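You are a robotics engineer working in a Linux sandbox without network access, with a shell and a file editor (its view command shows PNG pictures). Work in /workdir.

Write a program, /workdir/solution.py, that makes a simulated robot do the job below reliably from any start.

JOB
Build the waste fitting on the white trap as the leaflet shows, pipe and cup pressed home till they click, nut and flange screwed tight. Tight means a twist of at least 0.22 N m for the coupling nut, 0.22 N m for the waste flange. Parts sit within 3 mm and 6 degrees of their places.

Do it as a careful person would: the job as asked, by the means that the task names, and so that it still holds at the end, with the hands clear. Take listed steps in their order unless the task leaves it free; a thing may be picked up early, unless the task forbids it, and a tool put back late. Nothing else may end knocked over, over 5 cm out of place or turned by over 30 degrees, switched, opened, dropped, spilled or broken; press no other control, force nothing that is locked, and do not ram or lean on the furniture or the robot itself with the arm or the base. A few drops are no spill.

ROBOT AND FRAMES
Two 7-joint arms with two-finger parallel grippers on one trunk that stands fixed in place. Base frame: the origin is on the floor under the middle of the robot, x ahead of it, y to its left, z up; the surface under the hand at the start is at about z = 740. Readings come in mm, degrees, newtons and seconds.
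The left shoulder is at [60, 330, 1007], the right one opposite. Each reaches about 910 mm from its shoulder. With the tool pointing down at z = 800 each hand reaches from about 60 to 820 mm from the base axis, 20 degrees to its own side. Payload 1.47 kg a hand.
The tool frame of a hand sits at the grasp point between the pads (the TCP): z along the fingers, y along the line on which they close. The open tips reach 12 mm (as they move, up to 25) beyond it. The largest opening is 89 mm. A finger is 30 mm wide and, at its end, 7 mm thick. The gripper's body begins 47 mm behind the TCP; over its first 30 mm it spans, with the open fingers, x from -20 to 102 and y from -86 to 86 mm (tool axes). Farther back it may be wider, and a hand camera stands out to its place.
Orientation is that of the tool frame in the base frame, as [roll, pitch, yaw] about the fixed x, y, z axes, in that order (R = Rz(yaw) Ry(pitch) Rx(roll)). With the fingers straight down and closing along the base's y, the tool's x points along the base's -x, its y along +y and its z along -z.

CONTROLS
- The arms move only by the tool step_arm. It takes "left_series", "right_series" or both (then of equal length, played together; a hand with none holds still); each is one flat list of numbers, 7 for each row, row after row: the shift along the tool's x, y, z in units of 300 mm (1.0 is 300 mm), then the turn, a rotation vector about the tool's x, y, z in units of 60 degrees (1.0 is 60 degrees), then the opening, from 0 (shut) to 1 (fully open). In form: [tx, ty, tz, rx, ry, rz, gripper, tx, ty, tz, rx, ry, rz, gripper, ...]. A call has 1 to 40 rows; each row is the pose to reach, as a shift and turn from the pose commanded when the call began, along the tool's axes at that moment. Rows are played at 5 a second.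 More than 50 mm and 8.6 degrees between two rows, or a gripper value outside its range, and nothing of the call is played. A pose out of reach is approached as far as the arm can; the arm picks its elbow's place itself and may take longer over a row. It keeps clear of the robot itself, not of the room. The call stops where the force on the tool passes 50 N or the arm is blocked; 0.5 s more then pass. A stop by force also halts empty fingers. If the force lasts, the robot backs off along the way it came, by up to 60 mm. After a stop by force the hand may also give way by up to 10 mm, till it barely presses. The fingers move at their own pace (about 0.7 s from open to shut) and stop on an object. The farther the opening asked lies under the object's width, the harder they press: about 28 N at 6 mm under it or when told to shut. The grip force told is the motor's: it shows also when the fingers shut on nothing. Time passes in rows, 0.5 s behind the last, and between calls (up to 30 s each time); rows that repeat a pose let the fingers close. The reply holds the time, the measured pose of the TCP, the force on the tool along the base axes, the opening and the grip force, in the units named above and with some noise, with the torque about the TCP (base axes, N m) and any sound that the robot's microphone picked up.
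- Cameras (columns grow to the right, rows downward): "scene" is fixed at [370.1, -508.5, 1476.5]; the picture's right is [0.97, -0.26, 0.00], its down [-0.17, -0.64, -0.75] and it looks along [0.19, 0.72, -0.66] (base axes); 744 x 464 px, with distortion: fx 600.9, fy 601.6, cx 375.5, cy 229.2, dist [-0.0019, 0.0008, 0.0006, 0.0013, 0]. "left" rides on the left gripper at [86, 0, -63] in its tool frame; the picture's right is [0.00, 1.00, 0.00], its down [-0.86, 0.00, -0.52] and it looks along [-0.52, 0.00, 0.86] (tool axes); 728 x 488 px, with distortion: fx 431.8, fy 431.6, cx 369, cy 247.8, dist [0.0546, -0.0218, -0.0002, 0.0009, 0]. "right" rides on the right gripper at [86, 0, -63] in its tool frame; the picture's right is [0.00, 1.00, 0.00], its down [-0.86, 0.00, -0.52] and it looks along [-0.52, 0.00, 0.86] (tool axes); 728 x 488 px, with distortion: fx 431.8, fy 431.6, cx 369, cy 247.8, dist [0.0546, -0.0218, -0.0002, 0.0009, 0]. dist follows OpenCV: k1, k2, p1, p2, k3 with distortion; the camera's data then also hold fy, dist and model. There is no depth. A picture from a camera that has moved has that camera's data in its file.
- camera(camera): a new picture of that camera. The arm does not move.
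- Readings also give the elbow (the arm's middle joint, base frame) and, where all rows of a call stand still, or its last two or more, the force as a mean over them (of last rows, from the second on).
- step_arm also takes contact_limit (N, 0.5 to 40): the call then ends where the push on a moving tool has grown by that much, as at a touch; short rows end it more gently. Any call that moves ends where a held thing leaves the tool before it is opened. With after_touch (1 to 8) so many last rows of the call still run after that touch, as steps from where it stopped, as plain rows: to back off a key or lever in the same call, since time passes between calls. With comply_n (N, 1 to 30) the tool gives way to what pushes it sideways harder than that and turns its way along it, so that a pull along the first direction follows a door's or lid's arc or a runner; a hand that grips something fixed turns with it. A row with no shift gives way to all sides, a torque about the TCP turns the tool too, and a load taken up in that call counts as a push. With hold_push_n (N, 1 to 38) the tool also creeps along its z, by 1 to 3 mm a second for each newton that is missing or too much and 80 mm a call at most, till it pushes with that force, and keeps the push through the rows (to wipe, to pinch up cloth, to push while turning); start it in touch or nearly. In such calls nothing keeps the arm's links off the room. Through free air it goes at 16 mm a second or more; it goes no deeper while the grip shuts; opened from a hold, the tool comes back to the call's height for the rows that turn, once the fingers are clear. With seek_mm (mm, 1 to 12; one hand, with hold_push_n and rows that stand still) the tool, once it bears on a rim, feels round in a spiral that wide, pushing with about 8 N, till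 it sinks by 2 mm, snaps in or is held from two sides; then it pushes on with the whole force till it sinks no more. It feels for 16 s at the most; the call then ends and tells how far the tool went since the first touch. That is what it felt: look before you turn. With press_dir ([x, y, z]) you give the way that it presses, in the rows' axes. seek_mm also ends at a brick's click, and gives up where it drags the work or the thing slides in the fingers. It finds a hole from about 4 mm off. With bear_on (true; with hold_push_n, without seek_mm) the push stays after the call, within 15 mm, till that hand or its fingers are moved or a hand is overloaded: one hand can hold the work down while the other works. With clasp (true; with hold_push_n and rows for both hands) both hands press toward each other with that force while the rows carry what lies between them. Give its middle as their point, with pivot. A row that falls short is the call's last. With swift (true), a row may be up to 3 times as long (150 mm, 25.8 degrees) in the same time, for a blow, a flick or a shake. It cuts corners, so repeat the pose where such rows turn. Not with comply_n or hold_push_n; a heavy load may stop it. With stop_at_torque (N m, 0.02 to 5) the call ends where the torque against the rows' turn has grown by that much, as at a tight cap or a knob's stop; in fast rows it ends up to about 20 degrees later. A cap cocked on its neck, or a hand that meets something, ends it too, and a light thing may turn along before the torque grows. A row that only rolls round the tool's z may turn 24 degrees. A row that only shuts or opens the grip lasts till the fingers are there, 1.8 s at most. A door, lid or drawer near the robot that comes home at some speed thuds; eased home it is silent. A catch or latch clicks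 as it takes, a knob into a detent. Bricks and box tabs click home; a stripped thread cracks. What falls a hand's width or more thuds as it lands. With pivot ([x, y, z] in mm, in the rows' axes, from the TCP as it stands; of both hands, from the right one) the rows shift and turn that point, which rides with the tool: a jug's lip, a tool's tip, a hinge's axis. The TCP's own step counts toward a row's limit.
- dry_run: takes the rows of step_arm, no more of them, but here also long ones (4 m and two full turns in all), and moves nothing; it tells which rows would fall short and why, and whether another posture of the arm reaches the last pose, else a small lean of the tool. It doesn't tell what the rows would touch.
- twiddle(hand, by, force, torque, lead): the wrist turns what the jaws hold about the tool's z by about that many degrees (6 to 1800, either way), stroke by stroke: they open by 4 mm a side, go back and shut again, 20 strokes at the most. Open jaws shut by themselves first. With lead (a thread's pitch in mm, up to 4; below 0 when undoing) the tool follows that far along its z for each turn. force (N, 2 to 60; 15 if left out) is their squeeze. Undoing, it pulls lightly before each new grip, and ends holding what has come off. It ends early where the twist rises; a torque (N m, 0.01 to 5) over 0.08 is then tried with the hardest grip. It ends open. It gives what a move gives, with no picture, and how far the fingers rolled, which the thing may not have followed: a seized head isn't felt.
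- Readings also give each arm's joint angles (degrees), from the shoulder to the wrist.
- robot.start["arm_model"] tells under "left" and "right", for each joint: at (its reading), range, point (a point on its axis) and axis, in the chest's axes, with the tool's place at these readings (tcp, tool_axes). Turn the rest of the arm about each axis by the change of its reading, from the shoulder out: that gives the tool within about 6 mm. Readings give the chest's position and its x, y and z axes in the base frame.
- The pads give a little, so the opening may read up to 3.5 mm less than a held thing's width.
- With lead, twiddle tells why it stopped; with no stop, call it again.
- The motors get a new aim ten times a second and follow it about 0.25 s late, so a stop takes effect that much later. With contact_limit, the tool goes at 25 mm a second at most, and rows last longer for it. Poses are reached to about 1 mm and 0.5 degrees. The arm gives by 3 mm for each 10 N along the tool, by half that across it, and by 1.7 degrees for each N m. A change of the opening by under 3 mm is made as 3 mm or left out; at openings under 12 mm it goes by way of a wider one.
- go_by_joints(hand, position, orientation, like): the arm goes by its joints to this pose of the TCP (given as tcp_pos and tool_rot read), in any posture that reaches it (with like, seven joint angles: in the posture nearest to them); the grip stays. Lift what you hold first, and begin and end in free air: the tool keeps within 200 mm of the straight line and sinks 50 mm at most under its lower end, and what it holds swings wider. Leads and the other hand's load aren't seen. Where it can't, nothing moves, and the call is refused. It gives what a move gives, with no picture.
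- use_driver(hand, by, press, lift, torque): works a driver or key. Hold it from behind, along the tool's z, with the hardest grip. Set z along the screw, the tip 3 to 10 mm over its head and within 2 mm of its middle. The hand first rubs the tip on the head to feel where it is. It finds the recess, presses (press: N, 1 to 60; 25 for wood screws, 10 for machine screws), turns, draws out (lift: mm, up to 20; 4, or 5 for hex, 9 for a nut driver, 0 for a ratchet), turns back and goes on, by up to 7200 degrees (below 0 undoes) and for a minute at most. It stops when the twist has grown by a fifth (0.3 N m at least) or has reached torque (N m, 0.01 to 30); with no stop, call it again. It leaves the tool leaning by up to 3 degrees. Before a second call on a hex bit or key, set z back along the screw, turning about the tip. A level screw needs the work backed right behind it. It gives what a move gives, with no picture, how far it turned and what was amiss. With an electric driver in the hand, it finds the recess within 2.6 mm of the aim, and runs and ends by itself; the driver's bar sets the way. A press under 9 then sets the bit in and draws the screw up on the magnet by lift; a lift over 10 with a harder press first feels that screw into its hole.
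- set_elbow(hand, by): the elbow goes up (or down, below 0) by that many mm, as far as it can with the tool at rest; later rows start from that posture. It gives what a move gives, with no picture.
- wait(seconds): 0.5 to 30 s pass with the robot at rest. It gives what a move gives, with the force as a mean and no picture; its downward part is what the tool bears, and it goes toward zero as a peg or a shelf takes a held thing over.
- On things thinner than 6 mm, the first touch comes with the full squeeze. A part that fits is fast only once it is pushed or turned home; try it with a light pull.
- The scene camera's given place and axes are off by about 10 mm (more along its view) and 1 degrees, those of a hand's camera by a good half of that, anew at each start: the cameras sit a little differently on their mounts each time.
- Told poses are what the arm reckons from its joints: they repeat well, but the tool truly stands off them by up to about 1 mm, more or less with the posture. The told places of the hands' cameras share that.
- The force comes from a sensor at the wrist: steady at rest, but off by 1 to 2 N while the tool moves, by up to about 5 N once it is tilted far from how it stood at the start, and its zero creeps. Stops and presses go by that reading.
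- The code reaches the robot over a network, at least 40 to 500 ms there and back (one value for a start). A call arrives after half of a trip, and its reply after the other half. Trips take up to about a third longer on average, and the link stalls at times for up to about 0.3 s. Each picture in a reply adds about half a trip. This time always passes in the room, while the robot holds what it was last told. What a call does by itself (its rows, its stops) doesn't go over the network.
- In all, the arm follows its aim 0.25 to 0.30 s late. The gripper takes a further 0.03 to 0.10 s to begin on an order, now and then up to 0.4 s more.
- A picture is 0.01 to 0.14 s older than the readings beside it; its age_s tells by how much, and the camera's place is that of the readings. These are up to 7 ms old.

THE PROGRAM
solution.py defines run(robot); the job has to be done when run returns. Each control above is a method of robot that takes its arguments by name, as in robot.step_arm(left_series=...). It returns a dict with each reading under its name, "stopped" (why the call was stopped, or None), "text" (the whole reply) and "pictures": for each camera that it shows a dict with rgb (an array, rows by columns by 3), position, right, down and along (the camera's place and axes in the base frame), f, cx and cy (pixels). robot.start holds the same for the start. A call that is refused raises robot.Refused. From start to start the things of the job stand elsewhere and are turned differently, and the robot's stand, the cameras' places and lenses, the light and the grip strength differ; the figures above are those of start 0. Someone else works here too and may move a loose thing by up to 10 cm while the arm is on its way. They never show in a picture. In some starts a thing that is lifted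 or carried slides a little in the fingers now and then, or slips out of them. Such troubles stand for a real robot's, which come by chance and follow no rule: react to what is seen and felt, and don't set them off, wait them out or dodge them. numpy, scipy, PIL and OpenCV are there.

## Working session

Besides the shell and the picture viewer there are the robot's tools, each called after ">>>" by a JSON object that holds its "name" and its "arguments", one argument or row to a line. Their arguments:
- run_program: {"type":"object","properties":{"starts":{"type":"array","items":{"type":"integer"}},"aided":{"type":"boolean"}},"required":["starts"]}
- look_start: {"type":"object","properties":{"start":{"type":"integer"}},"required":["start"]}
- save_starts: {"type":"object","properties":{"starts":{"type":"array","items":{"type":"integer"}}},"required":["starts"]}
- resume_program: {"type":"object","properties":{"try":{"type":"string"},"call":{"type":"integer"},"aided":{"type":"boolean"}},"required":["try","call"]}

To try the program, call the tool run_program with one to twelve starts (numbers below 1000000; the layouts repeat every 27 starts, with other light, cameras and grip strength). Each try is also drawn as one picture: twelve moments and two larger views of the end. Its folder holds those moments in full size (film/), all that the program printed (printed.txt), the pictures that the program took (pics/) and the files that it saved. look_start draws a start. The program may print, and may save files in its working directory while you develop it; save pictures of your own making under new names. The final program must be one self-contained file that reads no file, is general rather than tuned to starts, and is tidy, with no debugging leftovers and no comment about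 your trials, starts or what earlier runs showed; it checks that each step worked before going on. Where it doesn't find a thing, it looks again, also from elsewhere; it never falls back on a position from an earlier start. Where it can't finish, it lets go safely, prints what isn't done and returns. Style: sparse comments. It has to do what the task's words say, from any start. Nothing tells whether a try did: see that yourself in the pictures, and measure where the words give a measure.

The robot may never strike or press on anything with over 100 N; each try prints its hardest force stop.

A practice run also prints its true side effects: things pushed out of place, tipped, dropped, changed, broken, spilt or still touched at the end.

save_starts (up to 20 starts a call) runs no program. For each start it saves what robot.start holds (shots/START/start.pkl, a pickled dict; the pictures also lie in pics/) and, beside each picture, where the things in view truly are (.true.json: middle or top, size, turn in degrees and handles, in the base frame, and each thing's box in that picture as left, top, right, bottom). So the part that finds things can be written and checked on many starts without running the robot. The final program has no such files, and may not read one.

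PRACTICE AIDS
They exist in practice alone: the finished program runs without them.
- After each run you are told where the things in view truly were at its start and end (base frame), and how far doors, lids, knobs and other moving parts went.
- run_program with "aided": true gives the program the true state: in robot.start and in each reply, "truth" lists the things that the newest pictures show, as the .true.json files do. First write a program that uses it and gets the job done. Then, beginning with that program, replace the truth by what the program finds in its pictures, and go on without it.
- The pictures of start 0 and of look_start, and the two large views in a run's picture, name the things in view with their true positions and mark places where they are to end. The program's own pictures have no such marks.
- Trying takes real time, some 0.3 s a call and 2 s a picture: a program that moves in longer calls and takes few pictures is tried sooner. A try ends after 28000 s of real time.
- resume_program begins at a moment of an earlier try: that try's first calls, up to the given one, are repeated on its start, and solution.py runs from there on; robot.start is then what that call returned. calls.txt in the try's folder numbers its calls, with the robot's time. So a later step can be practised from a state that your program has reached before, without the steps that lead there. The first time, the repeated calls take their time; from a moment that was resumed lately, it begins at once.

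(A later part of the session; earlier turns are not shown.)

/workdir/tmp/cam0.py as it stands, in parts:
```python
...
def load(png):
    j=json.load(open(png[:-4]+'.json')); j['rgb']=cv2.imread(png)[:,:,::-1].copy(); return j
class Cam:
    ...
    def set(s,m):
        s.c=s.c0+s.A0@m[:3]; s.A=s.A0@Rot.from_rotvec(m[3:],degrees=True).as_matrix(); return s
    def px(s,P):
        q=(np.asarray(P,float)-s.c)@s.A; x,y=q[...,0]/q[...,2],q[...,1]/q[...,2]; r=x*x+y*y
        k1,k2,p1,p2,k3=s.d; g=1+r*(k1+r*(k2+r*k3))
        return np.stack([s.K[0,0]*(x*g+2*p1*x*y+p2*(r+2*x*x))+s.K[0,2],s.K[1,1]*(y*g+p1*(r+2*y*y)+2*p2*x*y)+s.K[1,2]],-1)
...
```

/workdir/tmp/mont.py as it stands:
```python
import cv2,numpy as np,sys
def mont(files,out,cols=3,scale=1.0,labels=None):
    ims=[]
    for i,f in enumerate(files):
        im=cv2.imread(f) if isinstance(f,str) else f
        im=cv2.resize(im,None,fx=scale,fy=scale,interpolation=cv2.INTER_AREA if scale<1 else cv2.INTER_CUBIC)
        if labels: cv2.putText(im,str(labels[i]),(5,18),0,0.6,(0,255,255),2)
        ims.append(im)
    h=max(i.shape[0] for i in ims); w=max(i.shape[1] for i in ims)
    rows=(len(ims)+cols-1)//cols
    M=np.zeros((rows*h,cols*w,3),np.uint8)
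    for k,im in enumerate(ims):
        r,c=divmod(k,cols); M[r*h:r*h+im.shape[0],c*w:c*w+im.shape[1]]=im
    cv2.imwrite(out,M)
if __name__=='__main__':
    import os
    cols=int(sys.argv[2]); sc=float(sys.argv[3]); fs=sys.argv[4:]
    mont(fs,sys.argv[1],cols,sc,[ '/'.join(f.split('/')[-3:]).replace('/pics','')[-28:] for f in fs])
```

View /workdir/tmp/m1.png

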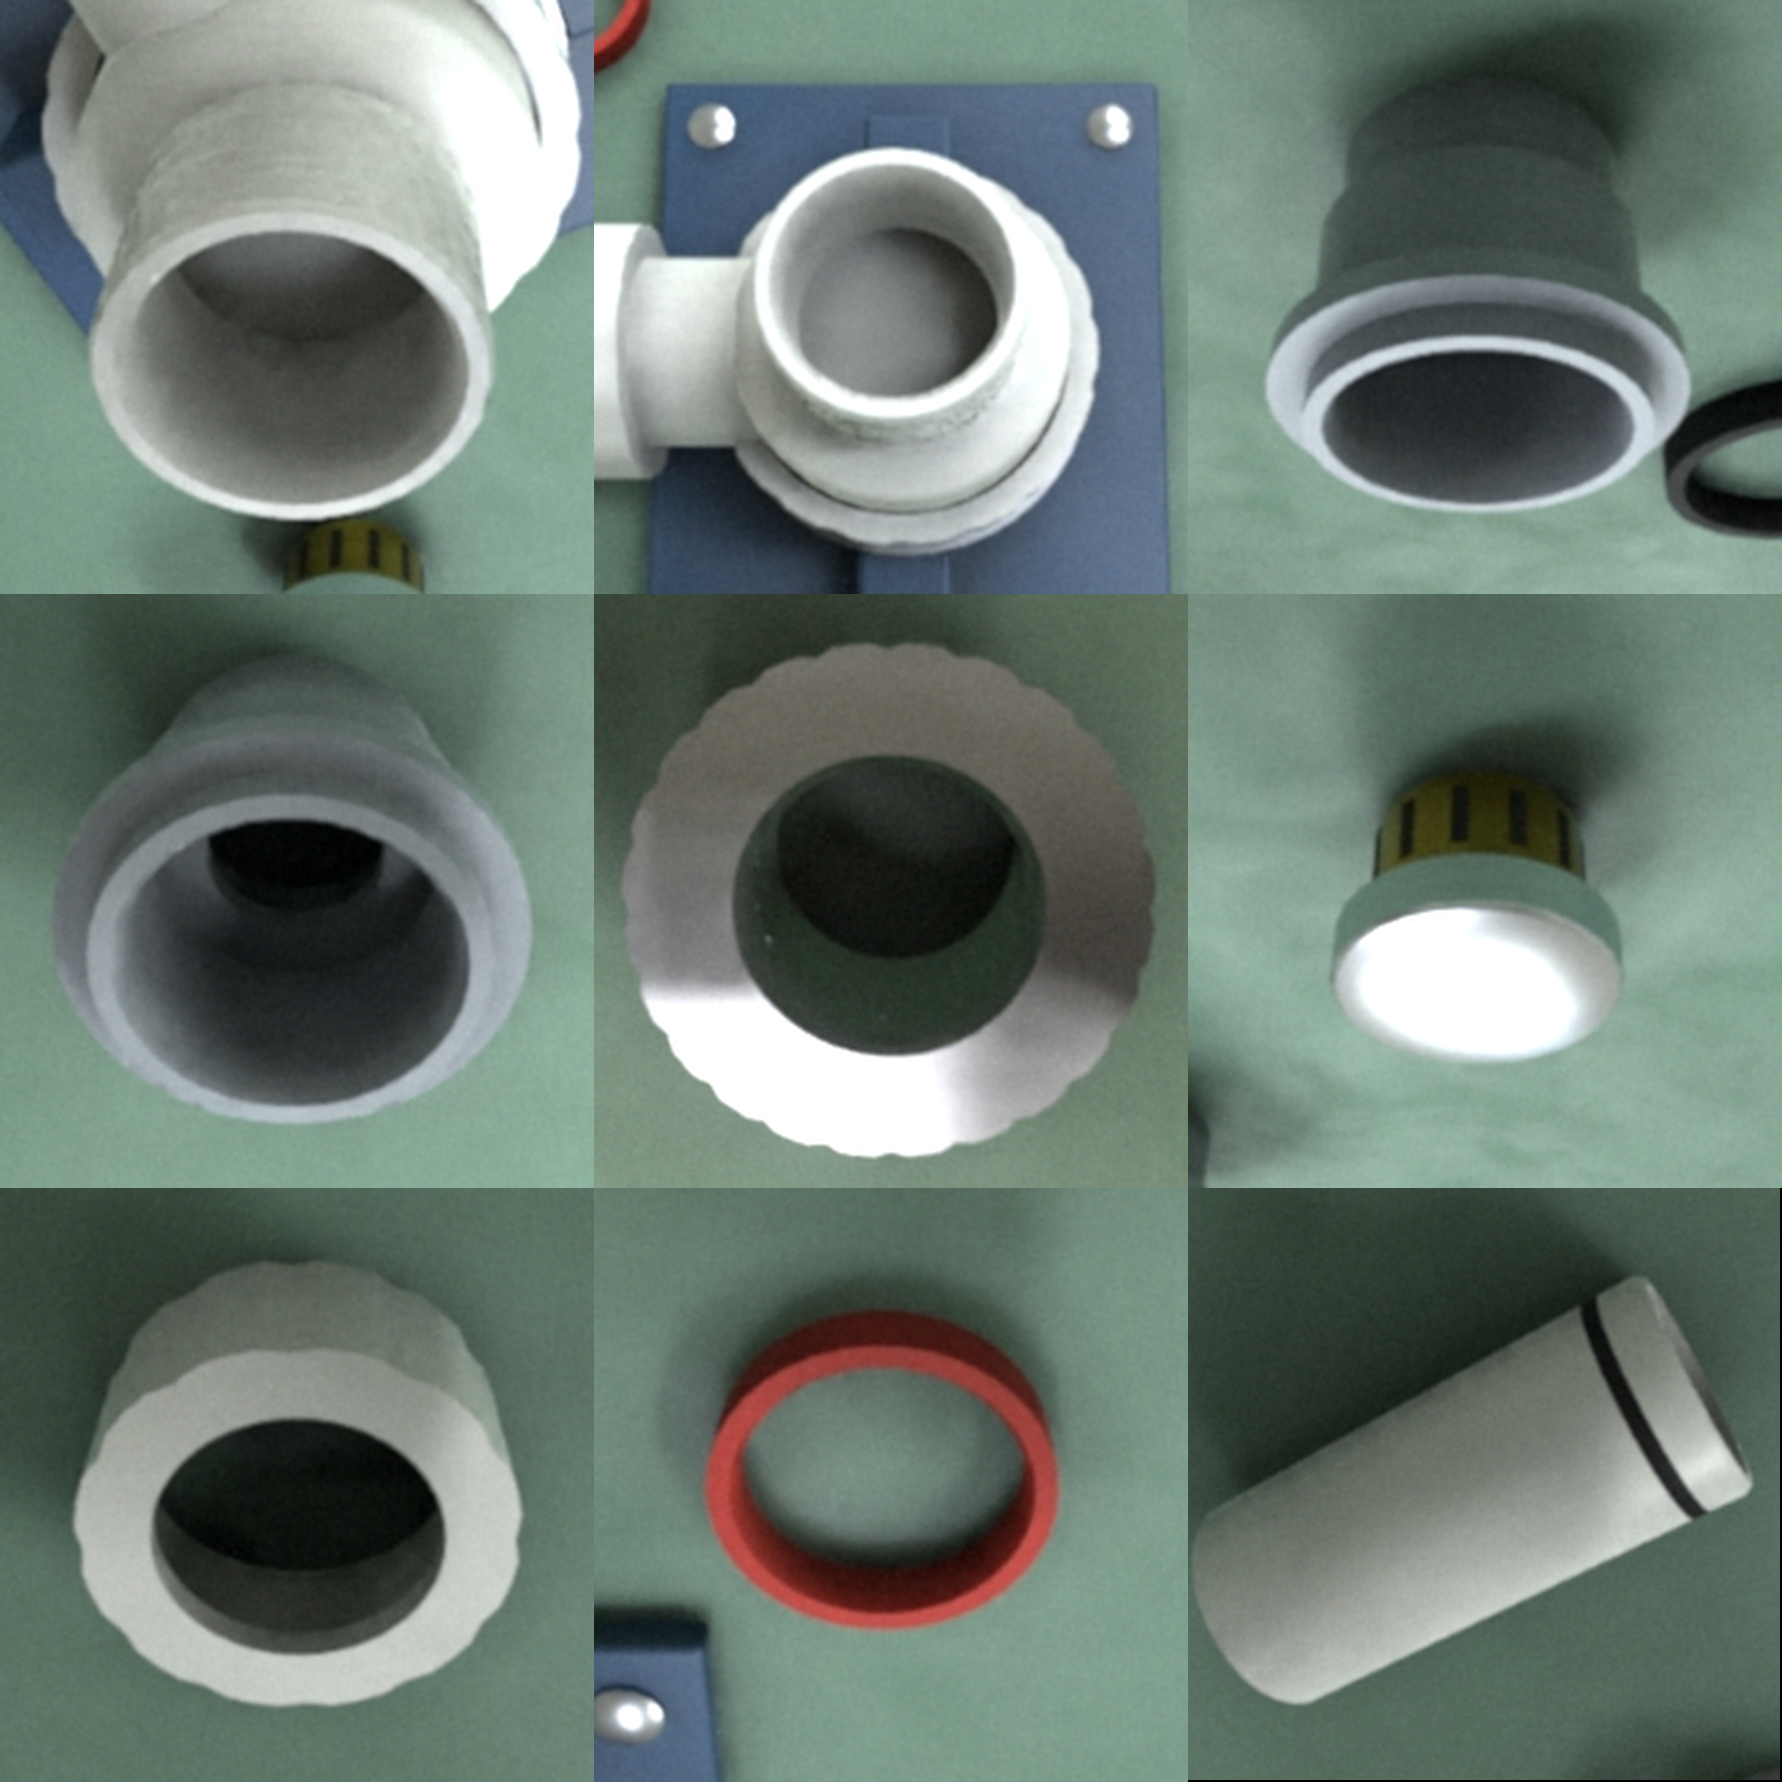

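```bash
cd /workdir; cat > tmp/geo.py <<'E'
import sys; sys.path.insert(0,'tmp')
from cam0 import *
from scipy.optimize import least_squares
import glob
np.set_printoptions(precision=2,suppress=True,linewidth=170)
def frame(a):
    a=a/np.linalg.norm(a); x=np.cross([0,1,0] if abs(a[1])<.9 else [1,0,0],a); x/=np.linalg.norm(x); return np.c_[x,np.cross(a,x),a]
def raster(prof):
    m=np.zeros((520,200),np.uint8); cv2.fillPoly(m,[np.round((np.array(prof)+[0,2])*4).astype(np.int32)],1)
    m[:,0]=m[:,1]; return cv2.erode(m,np.ones((3,3),np.uint8),borderType=cv2.BORDER_REPLICATE)>0
def hidden(ras,P,eye):
    d=eye-P; d/=np.linalg.norm(d,axis=1)[:,None]
    Q=P[:,None]+d[:,None]*np.arange(.8,150,.7)[None,:,None]
    r=np.clip(np.hypot(Q[...,0],Q[...,1])*4+.5,0,199).astype(int); h=np.clip((Q[...,2]+2)*4+.5,0,519).astype(int)
    return ras[h,r].any(1)
def match(cam,img,P,T,reach):
    uv=cam.px(P); t=cam.px(P+.1*T)-uv; t/=np.linalg.norm(t,axis=1)[:,None]+1e-9; n=t[:,::-1]*[1,-1]
    o=np.arange(-reach-1,reach+1.01,.5); pr=0
    for k in (-1.5,0,1.5):
        S=(uv+k*t)[:,None]+n[:,None]*o[None,:,None]
        pr=pr+cv2.remap(img,S[...,0].astype('f4'),S[...,1].astype('f4'),cv2.INTER_CUBIC,borderMode=cv2.BORDER_REPLICATE)/3
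    g=np.linalg.norm(pr[:,2:]-pr[:,:-2],axis=2); o=o[1:-1]
    pk=(g[:,1:-1]>=g[:,:-2])&(g[:,1:-1]>g[:,2:])
    i=np.argmax(pk*np.sqrt(g[:,1:-1])*np.exp(-(o[1:-1]/reach)**2),1)+1; r=np.arange(len(P))
    a,b,c=g[r,i-1],g[r,i],g[r,i+1]; d=o[i]+.25*(a-c)/np.minimum(a-2*b+c,-1e-6)
    ok=pk[r,i-1]&(b>3)&(uv[:,0]>5)&(uv[:,0]<722)&(uv[:,1]>5)&(uv[:,1]<482)
    ok&=~((uv[:,1]>325)&((uv[:,0]<190)|(uv[:,0]>525)))
    return uv+n*d[:,None],n,ok,b
def fimg(c): return cv2.GaussianBlur(c.pic['rgb'].astype('f4'),(0,0),.6)
E
cat > tmp/geo_trap.py <<'E'
from geo import *
import pickle
fs=sorted(glob.glob('runs/007_start8/pics/*.png'))
fs=[f for f in fs if 28<=int(f.split('/')[-1][:3])<=56 or int(f.split('/')[-1][:3]) in(150,152,154)]
cams=[Cam(load(f)) for f in fs]; side=[int('right' in f) for f in fs]; imgs=[fimg(c) for c in cams]
body=raster([(0,5),(35,5),(35,50),(31,50),(30,60),(18,66),(18,86),(16,86),(16,60),(0,60)])
# x,y,yaw, zplate, hx,hy, sx,sy,sr,sz, ri,ro,zr, dx,dy (right arm), socket offs
x=np.r_[595,47,0, 745,55,70, 45,60,4.5,745.5, 16,18,827, 0,0,0, 0,0, np.zeros(12)]
names='x y yaw zplate hx hy sx sy sr sz ri ro zr dx dy dz ox oy'.split()
def pts(x,s):
    P=[];T=[];ids=[]
    u=np.linspace(-.9,.9,25); 
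    for sg in(1,-1):
        P.append(np.c_[0*u+sg*x[4],u*x[5],0*u+x[3]]);T.append(np.tile([0,1,0],(25,1)));ids+=[0]*25
        P.append(np.c_[u*x[4],0*u+sg*x[5],0*u+x[3]]);T.append(np.tile([1,0,0],(25,1)));ids+=[0]*25
    def circ(cx,cy,r,z,n,i):
        a=np.arange(n)*2*np.pi/n; P.append(np.c_[cx+r*np.cos(a),cy+r*np.sin(a),0*a+z]); T.append(np.c_[-np.sin(a),np.cos(a),0*a]); ids.extend([i]*n)
    for a in(1,-1):
        for b in(1,-1): circ(a*x[6],b*x[7],x[8],x[9],16,1)
    circ(x[16],x[17],x[10],x[12],80,2); circ(x[16],x[17],x[11],x[12],80,3)
    P=np.vstack(P);T=np.vstack(T).astype(float); R=Rot.from_euler('z',x[2],degrees=True).as_matrix()
    return P@R.T+[x[0],x[1],0]+s*x[13:16],T@R.T,np.array(ids)
for it,reach in enumerate([14,10,8,6,4,3,2,2,1.5]):
    M=[]
    for c,im,s in zip(cams,imgs,side):
        c.set(x[18+6*s:24+6*s]); P,T,ids=pts(x,s); o=np.array([x[0],x[1],740])
        e,n,ok,b=match(c,im,P,T,reach); ok&=~hidden(body,P-o,c.c-o)|(ids>1)
        M.append((e,n,ok))
    x0=x.copy()
    def res(x):
        r=[]
        for c,s,(e,n,ok) in zip(cams,side,M):
            c.set(x[18+6*s:24+6*s]); P,T,ids=pts(x,s); r.append(((c.px(P)-e)*n).sum(1)[ok])
        pr=(x-x0)*np.r_[np.ones(3)*.01,np.ones(15)*(30 if it<4 else .1),np.ones(12)*.01]
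        return np.r_[np.concatenate(r),pr.clip(-1e3,1e3)]
    sol=least_squares(res,x,loss='cauchy',f_scale=reach/4); x=sol.x
    if it<4: x[3:18]=x0[3:18]
    print(reach,np.median(abs(sol.fun)),x[18:])
print({k:round(float(v),2) for k,v in zip(names,x)})
pickle.dump(x,open('tmp/trap8.pkl','wb'))
out=[]
for c,s,(e,n,ok) in zip(cams,side,M):
    c.set(x[18+6*s:24+6*s]); P,T,ids=pts(x,s); r=((c.px(P)-e)*n).sum(1)
    print([ (round(float(np.median(abs(r[ok&(ids==k)]))),2),int((ok&(ids==k)).sum())) for k in range(4)])
    im=c.pic['rgb'][:,:,::-1].copy()
    for p,k in zip(c.px(P),ok): cv2.circle(im,tuple(np.round(p).astype(int)),1,(0,255,255) if k else (0,0,255),-1)
    out.append(im)
from mont import mont; mont([out[i] for i in (0,4,7,11,13,14)],'tmp/m1.png',3,.8)
E
python3 tmp/geo_trap.py
```

```text
14 3.9282187450309674 [ 1.08 -0.65  1.7  -0.38 -0.14  0.96  2.22 -1.03  2.04  0.05 -0.54  0.75]
10 2.6865465327692477 [ 3.4  -0.55  3.29 -0.5  -0.83  2.63  4.9  -2.58  3.59 -0.27 -1.35  2.18]
8 1.9879183623720618 [ 4.85 -0.75  3.76 -0.69 -1.25  3.56  5.74 -4.    4.08 -0.61 -1.54  3.07]
6 1.568255977163787 [ 5.42 -0.63  3.83 -0.77 -1.38  3.81  5.69 -3.66  3.85 -0.45 -1.43  3.44]
4 1.102039987550443 [ 5.87 -0.48  3.22 -0.77 -1.47  3.75  5.73  2.87 -5.1  -0.02 -1.38  3.45]
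3 0.8888923576193001 [ 6.12 -0.46  2.74 -0.79 -1.52  3.63  5.86  2.85 -3.67  0.26 -1.39  3.33]
2 0.685871671288372 [ 6.41 -0.68  2.47 -0.84 -1.58  3.57  5.95  1.77 -1.29  0.4  -1.39  3.29]
2 0.6444337978614085 [ 6.56 -0.65  2.57 -0.81 -1.6   3.46  5.78  2.26 -1.51  0.52 -1.34  3.2 ]
1.5 0.522362802323088 [ 6.41 -0.34  3.15 -0.7  -1.52  3.23  5.46  0.92  1.67  0.67 -1.23  2.97]
{'x': 600.15, 'y': 50.0, 'yaw': -3.2, 'zplate': 740.77, 'hx': 56.16, 'hy': 71.63, 'sx': 45.13, 'sy': 60.38, 'sr': 5.04, 'sz': 742.81, 'ri': 16.26, 'ro': 18.32, 'zr': 827.18, 'dx': -0.26, 'dy': -0.1, 'dz': 2.41, 'ox': -1.36, 'oy': -0.49}
[(0.39, 62), (0.43, 44), (0.93, 35), (0.91, 50)]
[(0.19, 89), (0.38, 63), (0.67, 54), (0.83, 54)]
[(0.32, 69), (0.97, 37), (0.84, 38), (0.79, 49)]
[(0.22, 95), (0.4, 59), (0.94, 57), (0.81, 63)]
[(0.5, 62), (0.53, 36), (0.73, 62), (0.7, 54)]
[(0.33, 75), (0.36, 45), (0.58, 62), (0.69, 55)]
[(0.73, 55), (0.82, 24), (0.73, 47), (0.55, 62)]
[(0.28, 75), (0.4, 33), (0.58, 43), (0.74, 59)]
[(0.34, 61), (0.61, 40), (0.74, 29), (0.75, 29)]
[(0.23, 81), (0.26, 54), (0.91, 45), (0.92, 54)]
[(0.92, 34), (0.91, 19), (0.63, 59), (0.81, 40)]
[(0.78, 28), (1.11, 21), (0.79, 44), (0.64, 55)]
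[(0.66, 51), (0.92, 28), (0.51, 41), (0.84, 54)]
[(0.27, 81), (0.73, 55), (0.64, 59), (0.6, 47)]
[(0.3, 70), (0.72, 45), (0.64, 60), (0.54, 52)]
[(0.27, 79), (0.49, 50), (1.01, 52), (0.79, 54)]
```

View /workdir/tmp/m1.png

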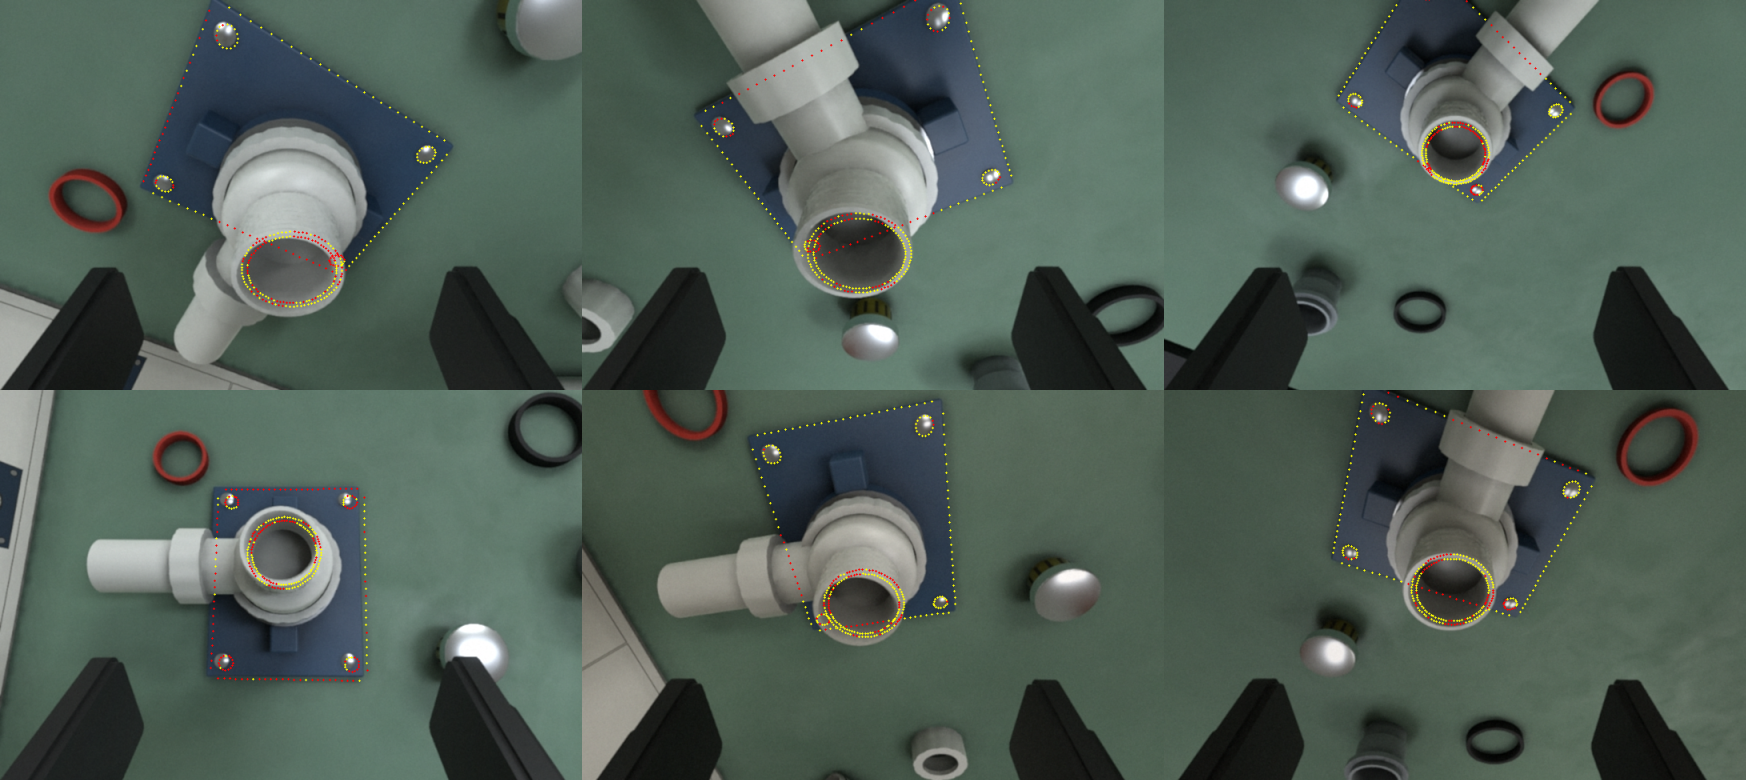

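```bash
cd /workdir; sed -i 's/^x=np.r_\[595,47,0, 745,55,70, 45,60,4.5,745.5, 16,18,827,/x=np.r_[600.15,50,-3.2, 745,55,70, 45,60,4.5,745.5, 16.5,19,833,/' tmp/geo_trap.py; sed -i 's/enumerate(\[14,10,8,6,4,3,2,2,1.5\])/enumerate([12,10,8,6,5,4,4,3,3,2,2,1.5])/; s/if it<4: x\[3:18\]=x0\[3:18\]//; s/30 if it<4/300 if it<3/' tmp/geo_trap.py; python3 tmp/geo_trap.py
```

```text
12 2.2959642579612174 [ 2.39  2.62  2.62  0.13 -0.29  0.56  3.13 -1.63  5.42 -0.07 -0.5   1.63]
10 1.334951336471388 [ 2.87  3.08  4.05 -0.03 -0.18  0.54  2.73 -2.54  5.76 -0.15 -0.12  0.78]
8 1.0987029578977445 [ 2.77  2.66  4.06 -0.18 -0.05  0.35  1.88 -3.3   5.43 -0.34  0.23  0.24]
6 0.8191950133389727 [ 2.69  1.75  1.94 -0.46  0.04  0.12  1.3  -8.69 11.57 -0.42  0.44 -0.07]
5 0.6817115713426428 [ 2.82  1.27  1.62 -0.58  0.02  0.07  1.07 -9.74 12.57 -0.46  0.51 -0.11]
4 0.5988872736712445 [  2.88   0.98   1.58  -0.64   0.01   0.06   1.06 -10.6   13.88  -0.46   0.52  -0.06]
4 0.5703302202562663 [  2.96   0.95   1.59  -0.65  -0.01   0.06   1.08 -10.74  14.11  -0.45   0.51  -0.05]
3 0.5266930545508854 [ 2.92  0.96  1.66 -0.65  0.01  0.02  1.01 -9.55 12.46 -0.42  0.53 -0.07]
3 0.5280686529733574 [ 2.86  0.97  1.69 -0.65  0.02  0.01  0.94 -8.84 11.34 -0.41  0.55 -0.09]
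2 0.45277528734058037 [ 2.74  0.98  1.83 -0.65  0.05 -0.01  0.95 -8.15 10.74 -0.37  0.55 -0.1 ]
2 0.4523569366017715 [ 2.7   0.98  1.78 -0.66  0.05 -0.    0.96 -7.64  9.89 -0.38  0.55 -0.1 ]
1.5 0.3840392677463658 [ 2.67  0.98  1.84 -0.66  0.05  0.02  1.09 -7.31  9.47 -0.38  0.52 -0.09]
{'x': 600.02, 'y': 50.35, 'yaw': 0.35, 'zplate': 743.8, 'hx': 56.01, 'hy': 71.24, 'sx': 44.73, 'sy': 59.98, 'sr': 4.98, 'sz': 746.05, 'ri': 18.61, 'ro': 18.61, 'zr': 833.02, 'dx': -0.3, 'dy': -0.22, 'dz': -7.19, 'ox': 0.07, 'oy': -0.11}
[(0.26, 82), (0.91, 46), (0.45, 48), (0.46, 49)]
[(0.13, 88), (0.34, 63), (0.39, 63), (0.39, 63)]
[(0.17, 72), (0.77, 49), (0.49, 59), (0.49, 59)]
[(0.29, 94), (0.31, 60), (0.49, 66), (0.51, 66)]
[(0.8, 66), (0.74, 38), (0.5, 51), (0.5, 51)]
[(0.2, 73), (0.51, 50), (0.52, 60), (0.52, 59)]
[(0.36, 58), (0.63, 25), (0.97, 53), (0.96, 53)]
[(0.22, 74), (0.5, 37), (0.61, 63), (0.6, 63)]
[(0.74, 63), (0.57, 41), (0.53, 49), (0.55, 49)]
[(0.2, 80), (0.36, 55), (0.5, 56), (0.51, 56)]
[(0.23, 90), (0.27, 59), (0.58, 54), (0.58, 54)]
[(0.38, 92), (0.5, 60), (0.44, 63), (0.45, 63)]
[(0.23, 93), (0.27, 60), (0.55, 51), (0.54, 51)]
[(0.26, 76), (0.33, 49), (0.3, 59), (0.3, 59)]
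[(0.26, 72), (0.35, 50), (0.51, 64), (0.51, 64)]
[(0.25, 72), (0.31, 44), (0.3, 63), (0.28, 62)]
```

View /workdir/tmp/m1.png

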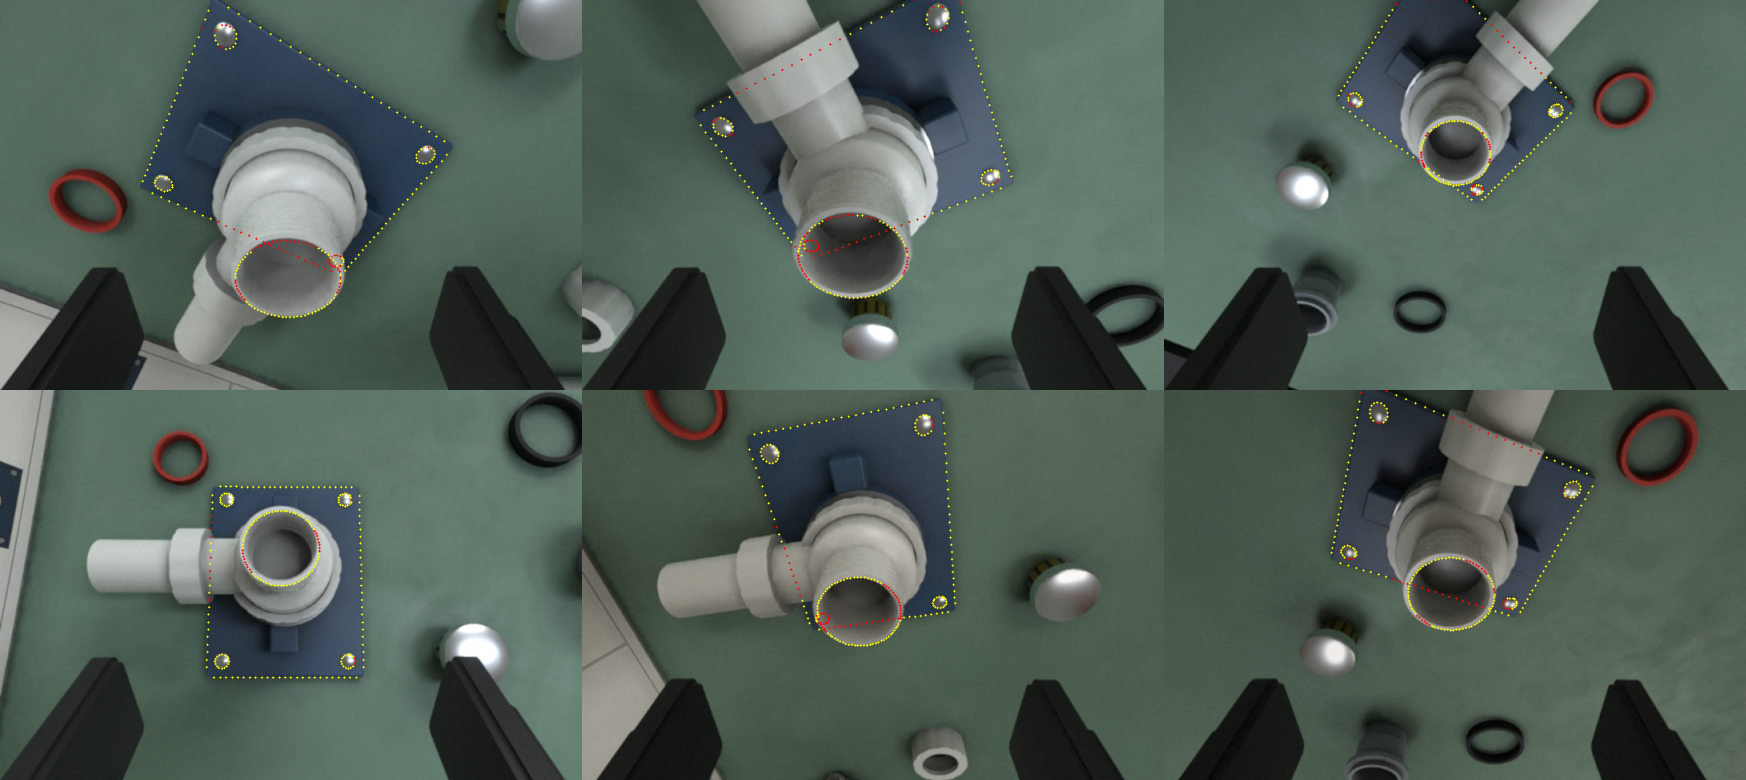

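```bash
cd /workdir; python3 - <<'E'
s=open('tmp/geo.py').read()
s=s.replace("def match(cam,img,P,T,reach):","def match(cam,img,P,T,reach,pol=None):")
s=s.replace("o=o[1:-1]\n","o=o[1:-1]\n    if pol is not None: g=g*((pr[:,2:]-pr[:,:-2]).sum(2)*pol[:,None]>=0)\n")
open('tmp/geo.py','w').write(s)
s=open('tmp/geo_trap.py').read()
s=s.replace("match(c,im,P,T,reach)","match(c,im,P,T,reach,SG*np.array([0,-1,1,-1])[ids])")
s=s.replace("x=np.r_[600.15,50,-3.2, 745,55,70, 45,60,4.5,745.5, 16.5,19,833, 0,0,0, 0,0, np.zeros(12)]","SG=-1;x=np.r_[600.0,50.3,.35, 744,56,71, 45,60,5,746, 17.2,19.4,831.5, 0,0,0, 0,0, 2.67,0.98,1.84,-0.66,0.05,0.02,1.09,-3.6,3.3,-0.38,0.52,-0.09]")
s=s.replace("[12,10,8,6,5,4,4,3,3,2,2,1.5]","[6,5,4,4,3,3,2,2,1.5]").replace("+s*x[13:16]","+s*x[13:16]*[1,1,0]").replace('300 if it<3','30 if it<1')
open('tmp/geo_trap.py','w').write(s)
E
python3 tmp/geo_trap.py
```

```text
6 0.4408647885188099 [ 3.    3.62  4.41 -0.08 -0.03  0.13  2.97 -2.38  5.42 -0.16  0.06 -0.21]
5 0.40519517067585903 [ 3.07  3.84  4.62 -0.02 -0.05  0.14  3.08 -2.27  5.56 -0.14  0.03 -0.19]
4 0.3843741147250343 [ 3.08  3.8   4.64 -0.03 -0.05  0.14  3.12 -2.27  5.52 -0.13  0.02 -0.17]
4 0.37823749457118855 [ 3.09  3.8   4.65 -0.03 -0.06  0.15  3.14 -2.24  5.53 -0.12  0.01 -0.17]
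3 0.3542015136176975 [ 3.07  3.75  4.66 -0.04 -0.05  0.13  3.12 -2.25  5.44 -0.12  0.02 -0.18]
3 0.34814802748482127 [ 3.08  3.76  4.64 -0.04 -0.06  0.14  3.16 -2.18  5.39 -0.09  0.01 -0.16]
2 0.3279201022539 [ 3.09  3.71  4.69 -0.05 -0.06  0.13  3.18 -2.19  5.39 -0.09  0.   -0.17]
2 0.32653712842536226 [ 3.09  3.71  4.68 -0.05 -0.06  0.13  3.19 -2.17  5.39 -0.08 -0.   -0.17]
1.5 0.314271689766242 [ 3.07  3.68  4.7  -0.05 -0.05  0.11  3.17 -2.19  5.42 -0.09  0.01 -0.19]
{'x': 599.92, 'y': 50.22, 'yaw': 0.21, 'zplate': 744.89, 'hx': 55.22, 'hy': 70.23, 'sx': 44.12, 'sy': 59.09, 'sr': 4.91, 'sz': 747.38, 'ri': 17.36, 'ro': 19.58, 'zr': 832.49, 'dx': -0.36, 'dy': -0.08, 'dz': -0.0, 'ox': 0.12, 'oy': -0.07}
[(0.31, 83), (0.35, 52), (0.71, 70), (0.35, 60)]
[(0.09, 88), (0.25, 63), (0.32, 80), (0.19, 59)]
[(0.16, 68), (0.26, 54), (0.66, 65), (0.47, 45)]
[(0.19, 93), (0.23, 59), (0.37, 77), (0.17, 52)]
[(0.35, 65), (0.37, 40), (0.45, 77), (0.21, 79)]
[(0.2, 73), (0.27, 45), (0.2, 80), (0.18, 80)]
[(0.71, 60), (0.53, 27), (0.89, 78), (1.04, 79)]
[(0.34, 76), (0.44, 32), (0.44, 80), (0.48, 80)]
[(0.41, 63), (0.43, 39), (0.52, 68), (0.44, 74)]
[(0.33, 80), (0.37, 56), (0.36, 80), (0.3, 76)]
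[(0.31, 89), (0.19, 60), (0.35, 66), (0.47, 57)]
[(0.21, 95), (0.22, 57), (0.45, 72), (0.4, 70)]
[(0.19, 93), (0.14, 60), (0.42, 80), (0.39, 65)]
[(0.23, 78), (0.21, 47), (0.3, 73), (0.51, 53)]
[(0.32, 73), (0.32, 45), (0.19, 80), (0.22, 80)]
[(0.28, 78), (0.28, 44), (0.22, 80), (0.15, 75)]
```

```bash
cd /workdir; cat > tmp/geo_parts.py <<'E'
from geo import *
import pickle
X=pickle.load(open('tmp/trap8.pkl','rb')); MO={'left':X[18:24],'right':X[24:30]}
def get(n):
    f=glob.glob('runs/007_start8/pics/%03d_*.png'%n)[0]; return Cam(load(f),MO['right' if 'right' in f else 'left'])
# profile, used rims (index, polarity outward)
parts={
'nut':([(18.5,0),(24.3,0),(24.3,22),(16,22),(16,18),(18.5,18)],[(2,0),(3,0),(1,0),(4,0),(0,0)],(572,280),(61,66,71)),
'plug':([(0,0),(15.5,0),(15.5,20),(20,20),(20,28),(12,30.5),(0,31)],[(1,0),(3,0),(4,0)],(478,103),(89,94,100,110)),
'cup':([(15.5,0),(20,0),(20,14),(22.5,16),(22.5,37),(27,37),(27,40.5),(22.3,40.5),(22.3,45),(19.7,45),(19.7,22),(12,22),(12,18),(15.5,18)],[(9,1),(8,-1),(6,0),(5,0),(1,0),(11,0),(3,0)],(368,38),(106,110,115,126)),
'gasket':([(23.2,0),(27.5,0),(27.5,9),(23.2,9)],[(0,0),(1,0),(2,0),(3,0)],(401,-64),(121,126,131)),
'seal':([(16.4,0),(19.5,0),(19.5,8),(16.4,8)],[(0,0),(1,0),(2,0),(3,0)],(680,-43),(137,141,42,28)),
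'flange':([(17,0),(19.5,0),(19.5,21),(28.8,21),(28.8,28),(17,27)],[(4,0),(5,0),(0,0),(3,0),(1,0)],(795,-257),(159,165,171)),
}
out=[]
for name,(prof,rims,xy,ns) in parts.items():
    cams=[get(n) for n in ns]; imgs=[fimg(c) for c in cams]; prof=np.array(prof,float); idx=[r[0] for r in rims]; pol=np.repeat([r[1] for r in rims],72)
    x=np.r_[xy,prof[idx].ravel()]; a=np.arange(72)*np.pi/36; xi=x.copy()
    def pts(x):
        P=np.vstack([np.c_[r*np.cos(a),r*np.sin(a),0*a+h] for r,h in x[2:].reshape(-1,2)]); return P+[x[0],x[1],740],np.tile(np.c_[-np.sin(a),np.cos(a),0*a],(len(idx),1))
    ras=raster(prof); P0=pts(x)[0]-[x[0],x[1],740]
    for reach in (4,3,3,2,2,1.5):
        M=[]
        for c,im in zip(cams,imgs):
            P,T=pts(x); e,n,ok,b=match(c,im,P,T,reach,-pol); ok&=~hidden(ras,P0,c.c-[x[0],x[1],740]); M.append((e,n,ok))
        def res(x):
            P=pts(x)[0]; return np.concatenate([((c.px(P)-e)*n).sum(1)[ok] for c,(e,n,ok) in zip(cams,M)]+[(x-xi)*.2])
        sol=least_squares(res,x,loss='cauchy',f_scale=reach/4); x=sol.x
    cnt=sum(m[2].reshape(-1,72).sum(1) for m in M)
    print(name,x[:2],np.median(abs(sol.fun)).round(2),[(i,tuple(np.round(v,2).tolist()),int(k)) for i,v,k in zip(idx,x[2:].reshape(-1,2),cnt)])
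    for c,(e,n,ok) in list(zip(cams,M))[:3]:
        uv=c.px(pts(x)[0]); m=c.px(np.r_[xy,760]).astype(int).clip(110,[618,378])
        im=cv2.resize(cv2.convertScaleAbs(c.pic['rgb'][m[1]-110:m[1]+110,m[0]-110:m[0]+110,::-1],alpha=1.4),None,fx=1.5,fy=1.5)
        for p in ((uv-m+110.5)*1.5-.5)[ok]: im[int(round(p[1]))%330,int(round(p[0]))%330]=(0,255,255)
        out.append(im)
from mont import mont; mont(out,'tmp/m1.png',6,1)
# pipe
cams=[get(n) for n in (77,82,66)]; imgs=[fimg(c) for c in cams]
x=np.array([668,343,76.,15.2,36,15.2,36,29.5,27.3,755.3,13])
def pts(x,c):
    ax=np.array([np.sin(np.radians(x[2])),-np.cos(np.radians(x[2])),0])*SGN; F=frame(ax); o=np.array([x[0],x[1],x[9]]); e=(c.c-o)@F
    P=[];T=[]; az=np.arctan2(e[1],e[0]); hw=np.arccos(x[3]/np.hypot(*e[:2])); u=np.linspace(-33,25,30)
    for s in(1,-1): P.append(np.c_[0*u+x[3]*np.cos(az+s*hw),0*u+x[3]*np.sin(az+s*hw),u]); T.append(np.tile([0,0,1.],(30,1)))
    b=az+np.linspace(-hw,hw,30)*.9
    for r,h in((x[3],x[4]),(x[3],-x[6]),(x[3],x[7]),(x[3],x[8])): P.append(np.c_[r*np.cos(b),r*np.sin(b),0*b+h]);T.append(np.c_[-np.sin(b),np.cos(b),0*b])
    return np.vstack(P)@F.T+o,np.vstack(T)@F.T
for SGN in(1,-1):
  x=np.array([668,343,76.,15.2,36,15.2,36,29.5,27.3,755.3,13]);xi=x.copy()
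  for reach in (5,4,3,2,2,1.5):
    M=[match(c,im,*pts(x,c),reach)[:3] for c,im in zip(cams,imgs)]
    sol=least_squares(lambda x:np.concatenate([((c.px(pts(x,c)[0])-e)*n).sum(1)[ok] for c,(e,n,ok) in zip(cams,M)]+[(x-xi)*.2]),x,loss='cauchy',f_scale=reach/4); x=sol.x
  print(SGN,x,np.median(abs(sol.fun)),len(sol.fun))
E
python3 tmp/geo_parts.py
```

```text
nut [572.02 280.14] 0.32 [(2, (25.08, 22.22), 206), (3, (16.54, 22.36), 216), (1, (25.04, 0.29), 94), (4, (16.83, 17.95), 104), (0, (21.01, 0.82), 67)]
plug [478.38 103.73] 0.49 [(1, (14.54, -1.36), 71), (3, (20.0, 20.08), 118), (4, (19.81, 27.8), 246)]
cup [368.02  38.39] 0.35 [(9, (20.28, 45.3), 246), (8, (23.06, 45.19), 253), (6, (28.05, 40.25), 222), (5, (28.23, 36.63), 109), (1, (20.73, 0.7), 87), (11, (11.92, 18.49), 89), (3, (23.09, 15.56), 80)]
gasket [401.15 -63.38] 0.29 [(0, (23.8, 0.92), 119), (1, (28.02, 0.37), 88), (2, (28.04, 9.03), 205), (3, (24.43, 9.05), 192)]
seal [679.79 -42.32] 0.29 [(0, (16.63, 1.09), 139), (1, (19.76, 0.3), 122), (2, (19.87, 8.22), 257), (3, (17.16, 8.24), 252)]
flange [ 794.44 -256.69] 0.43 [(4, (29.62, 28.15), 195), (5, (17.45, 28.15), 205), (0, (15.99, -0.0), 88), (3, (29.0, 18.51), 70), (1, (28.61, 17.78), 41)]
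1 [667.65 343.78  78.21  16.02  35.39  15.2   36.17  30.1   27.05 754.34  13.  ] 0.5362089173760578 114
-1 [668.08 343.85  76.08  14.88  35.94  15.2   35.8   29.68  27.06 755.4   13.  ] 0.3913648768749675 92
```

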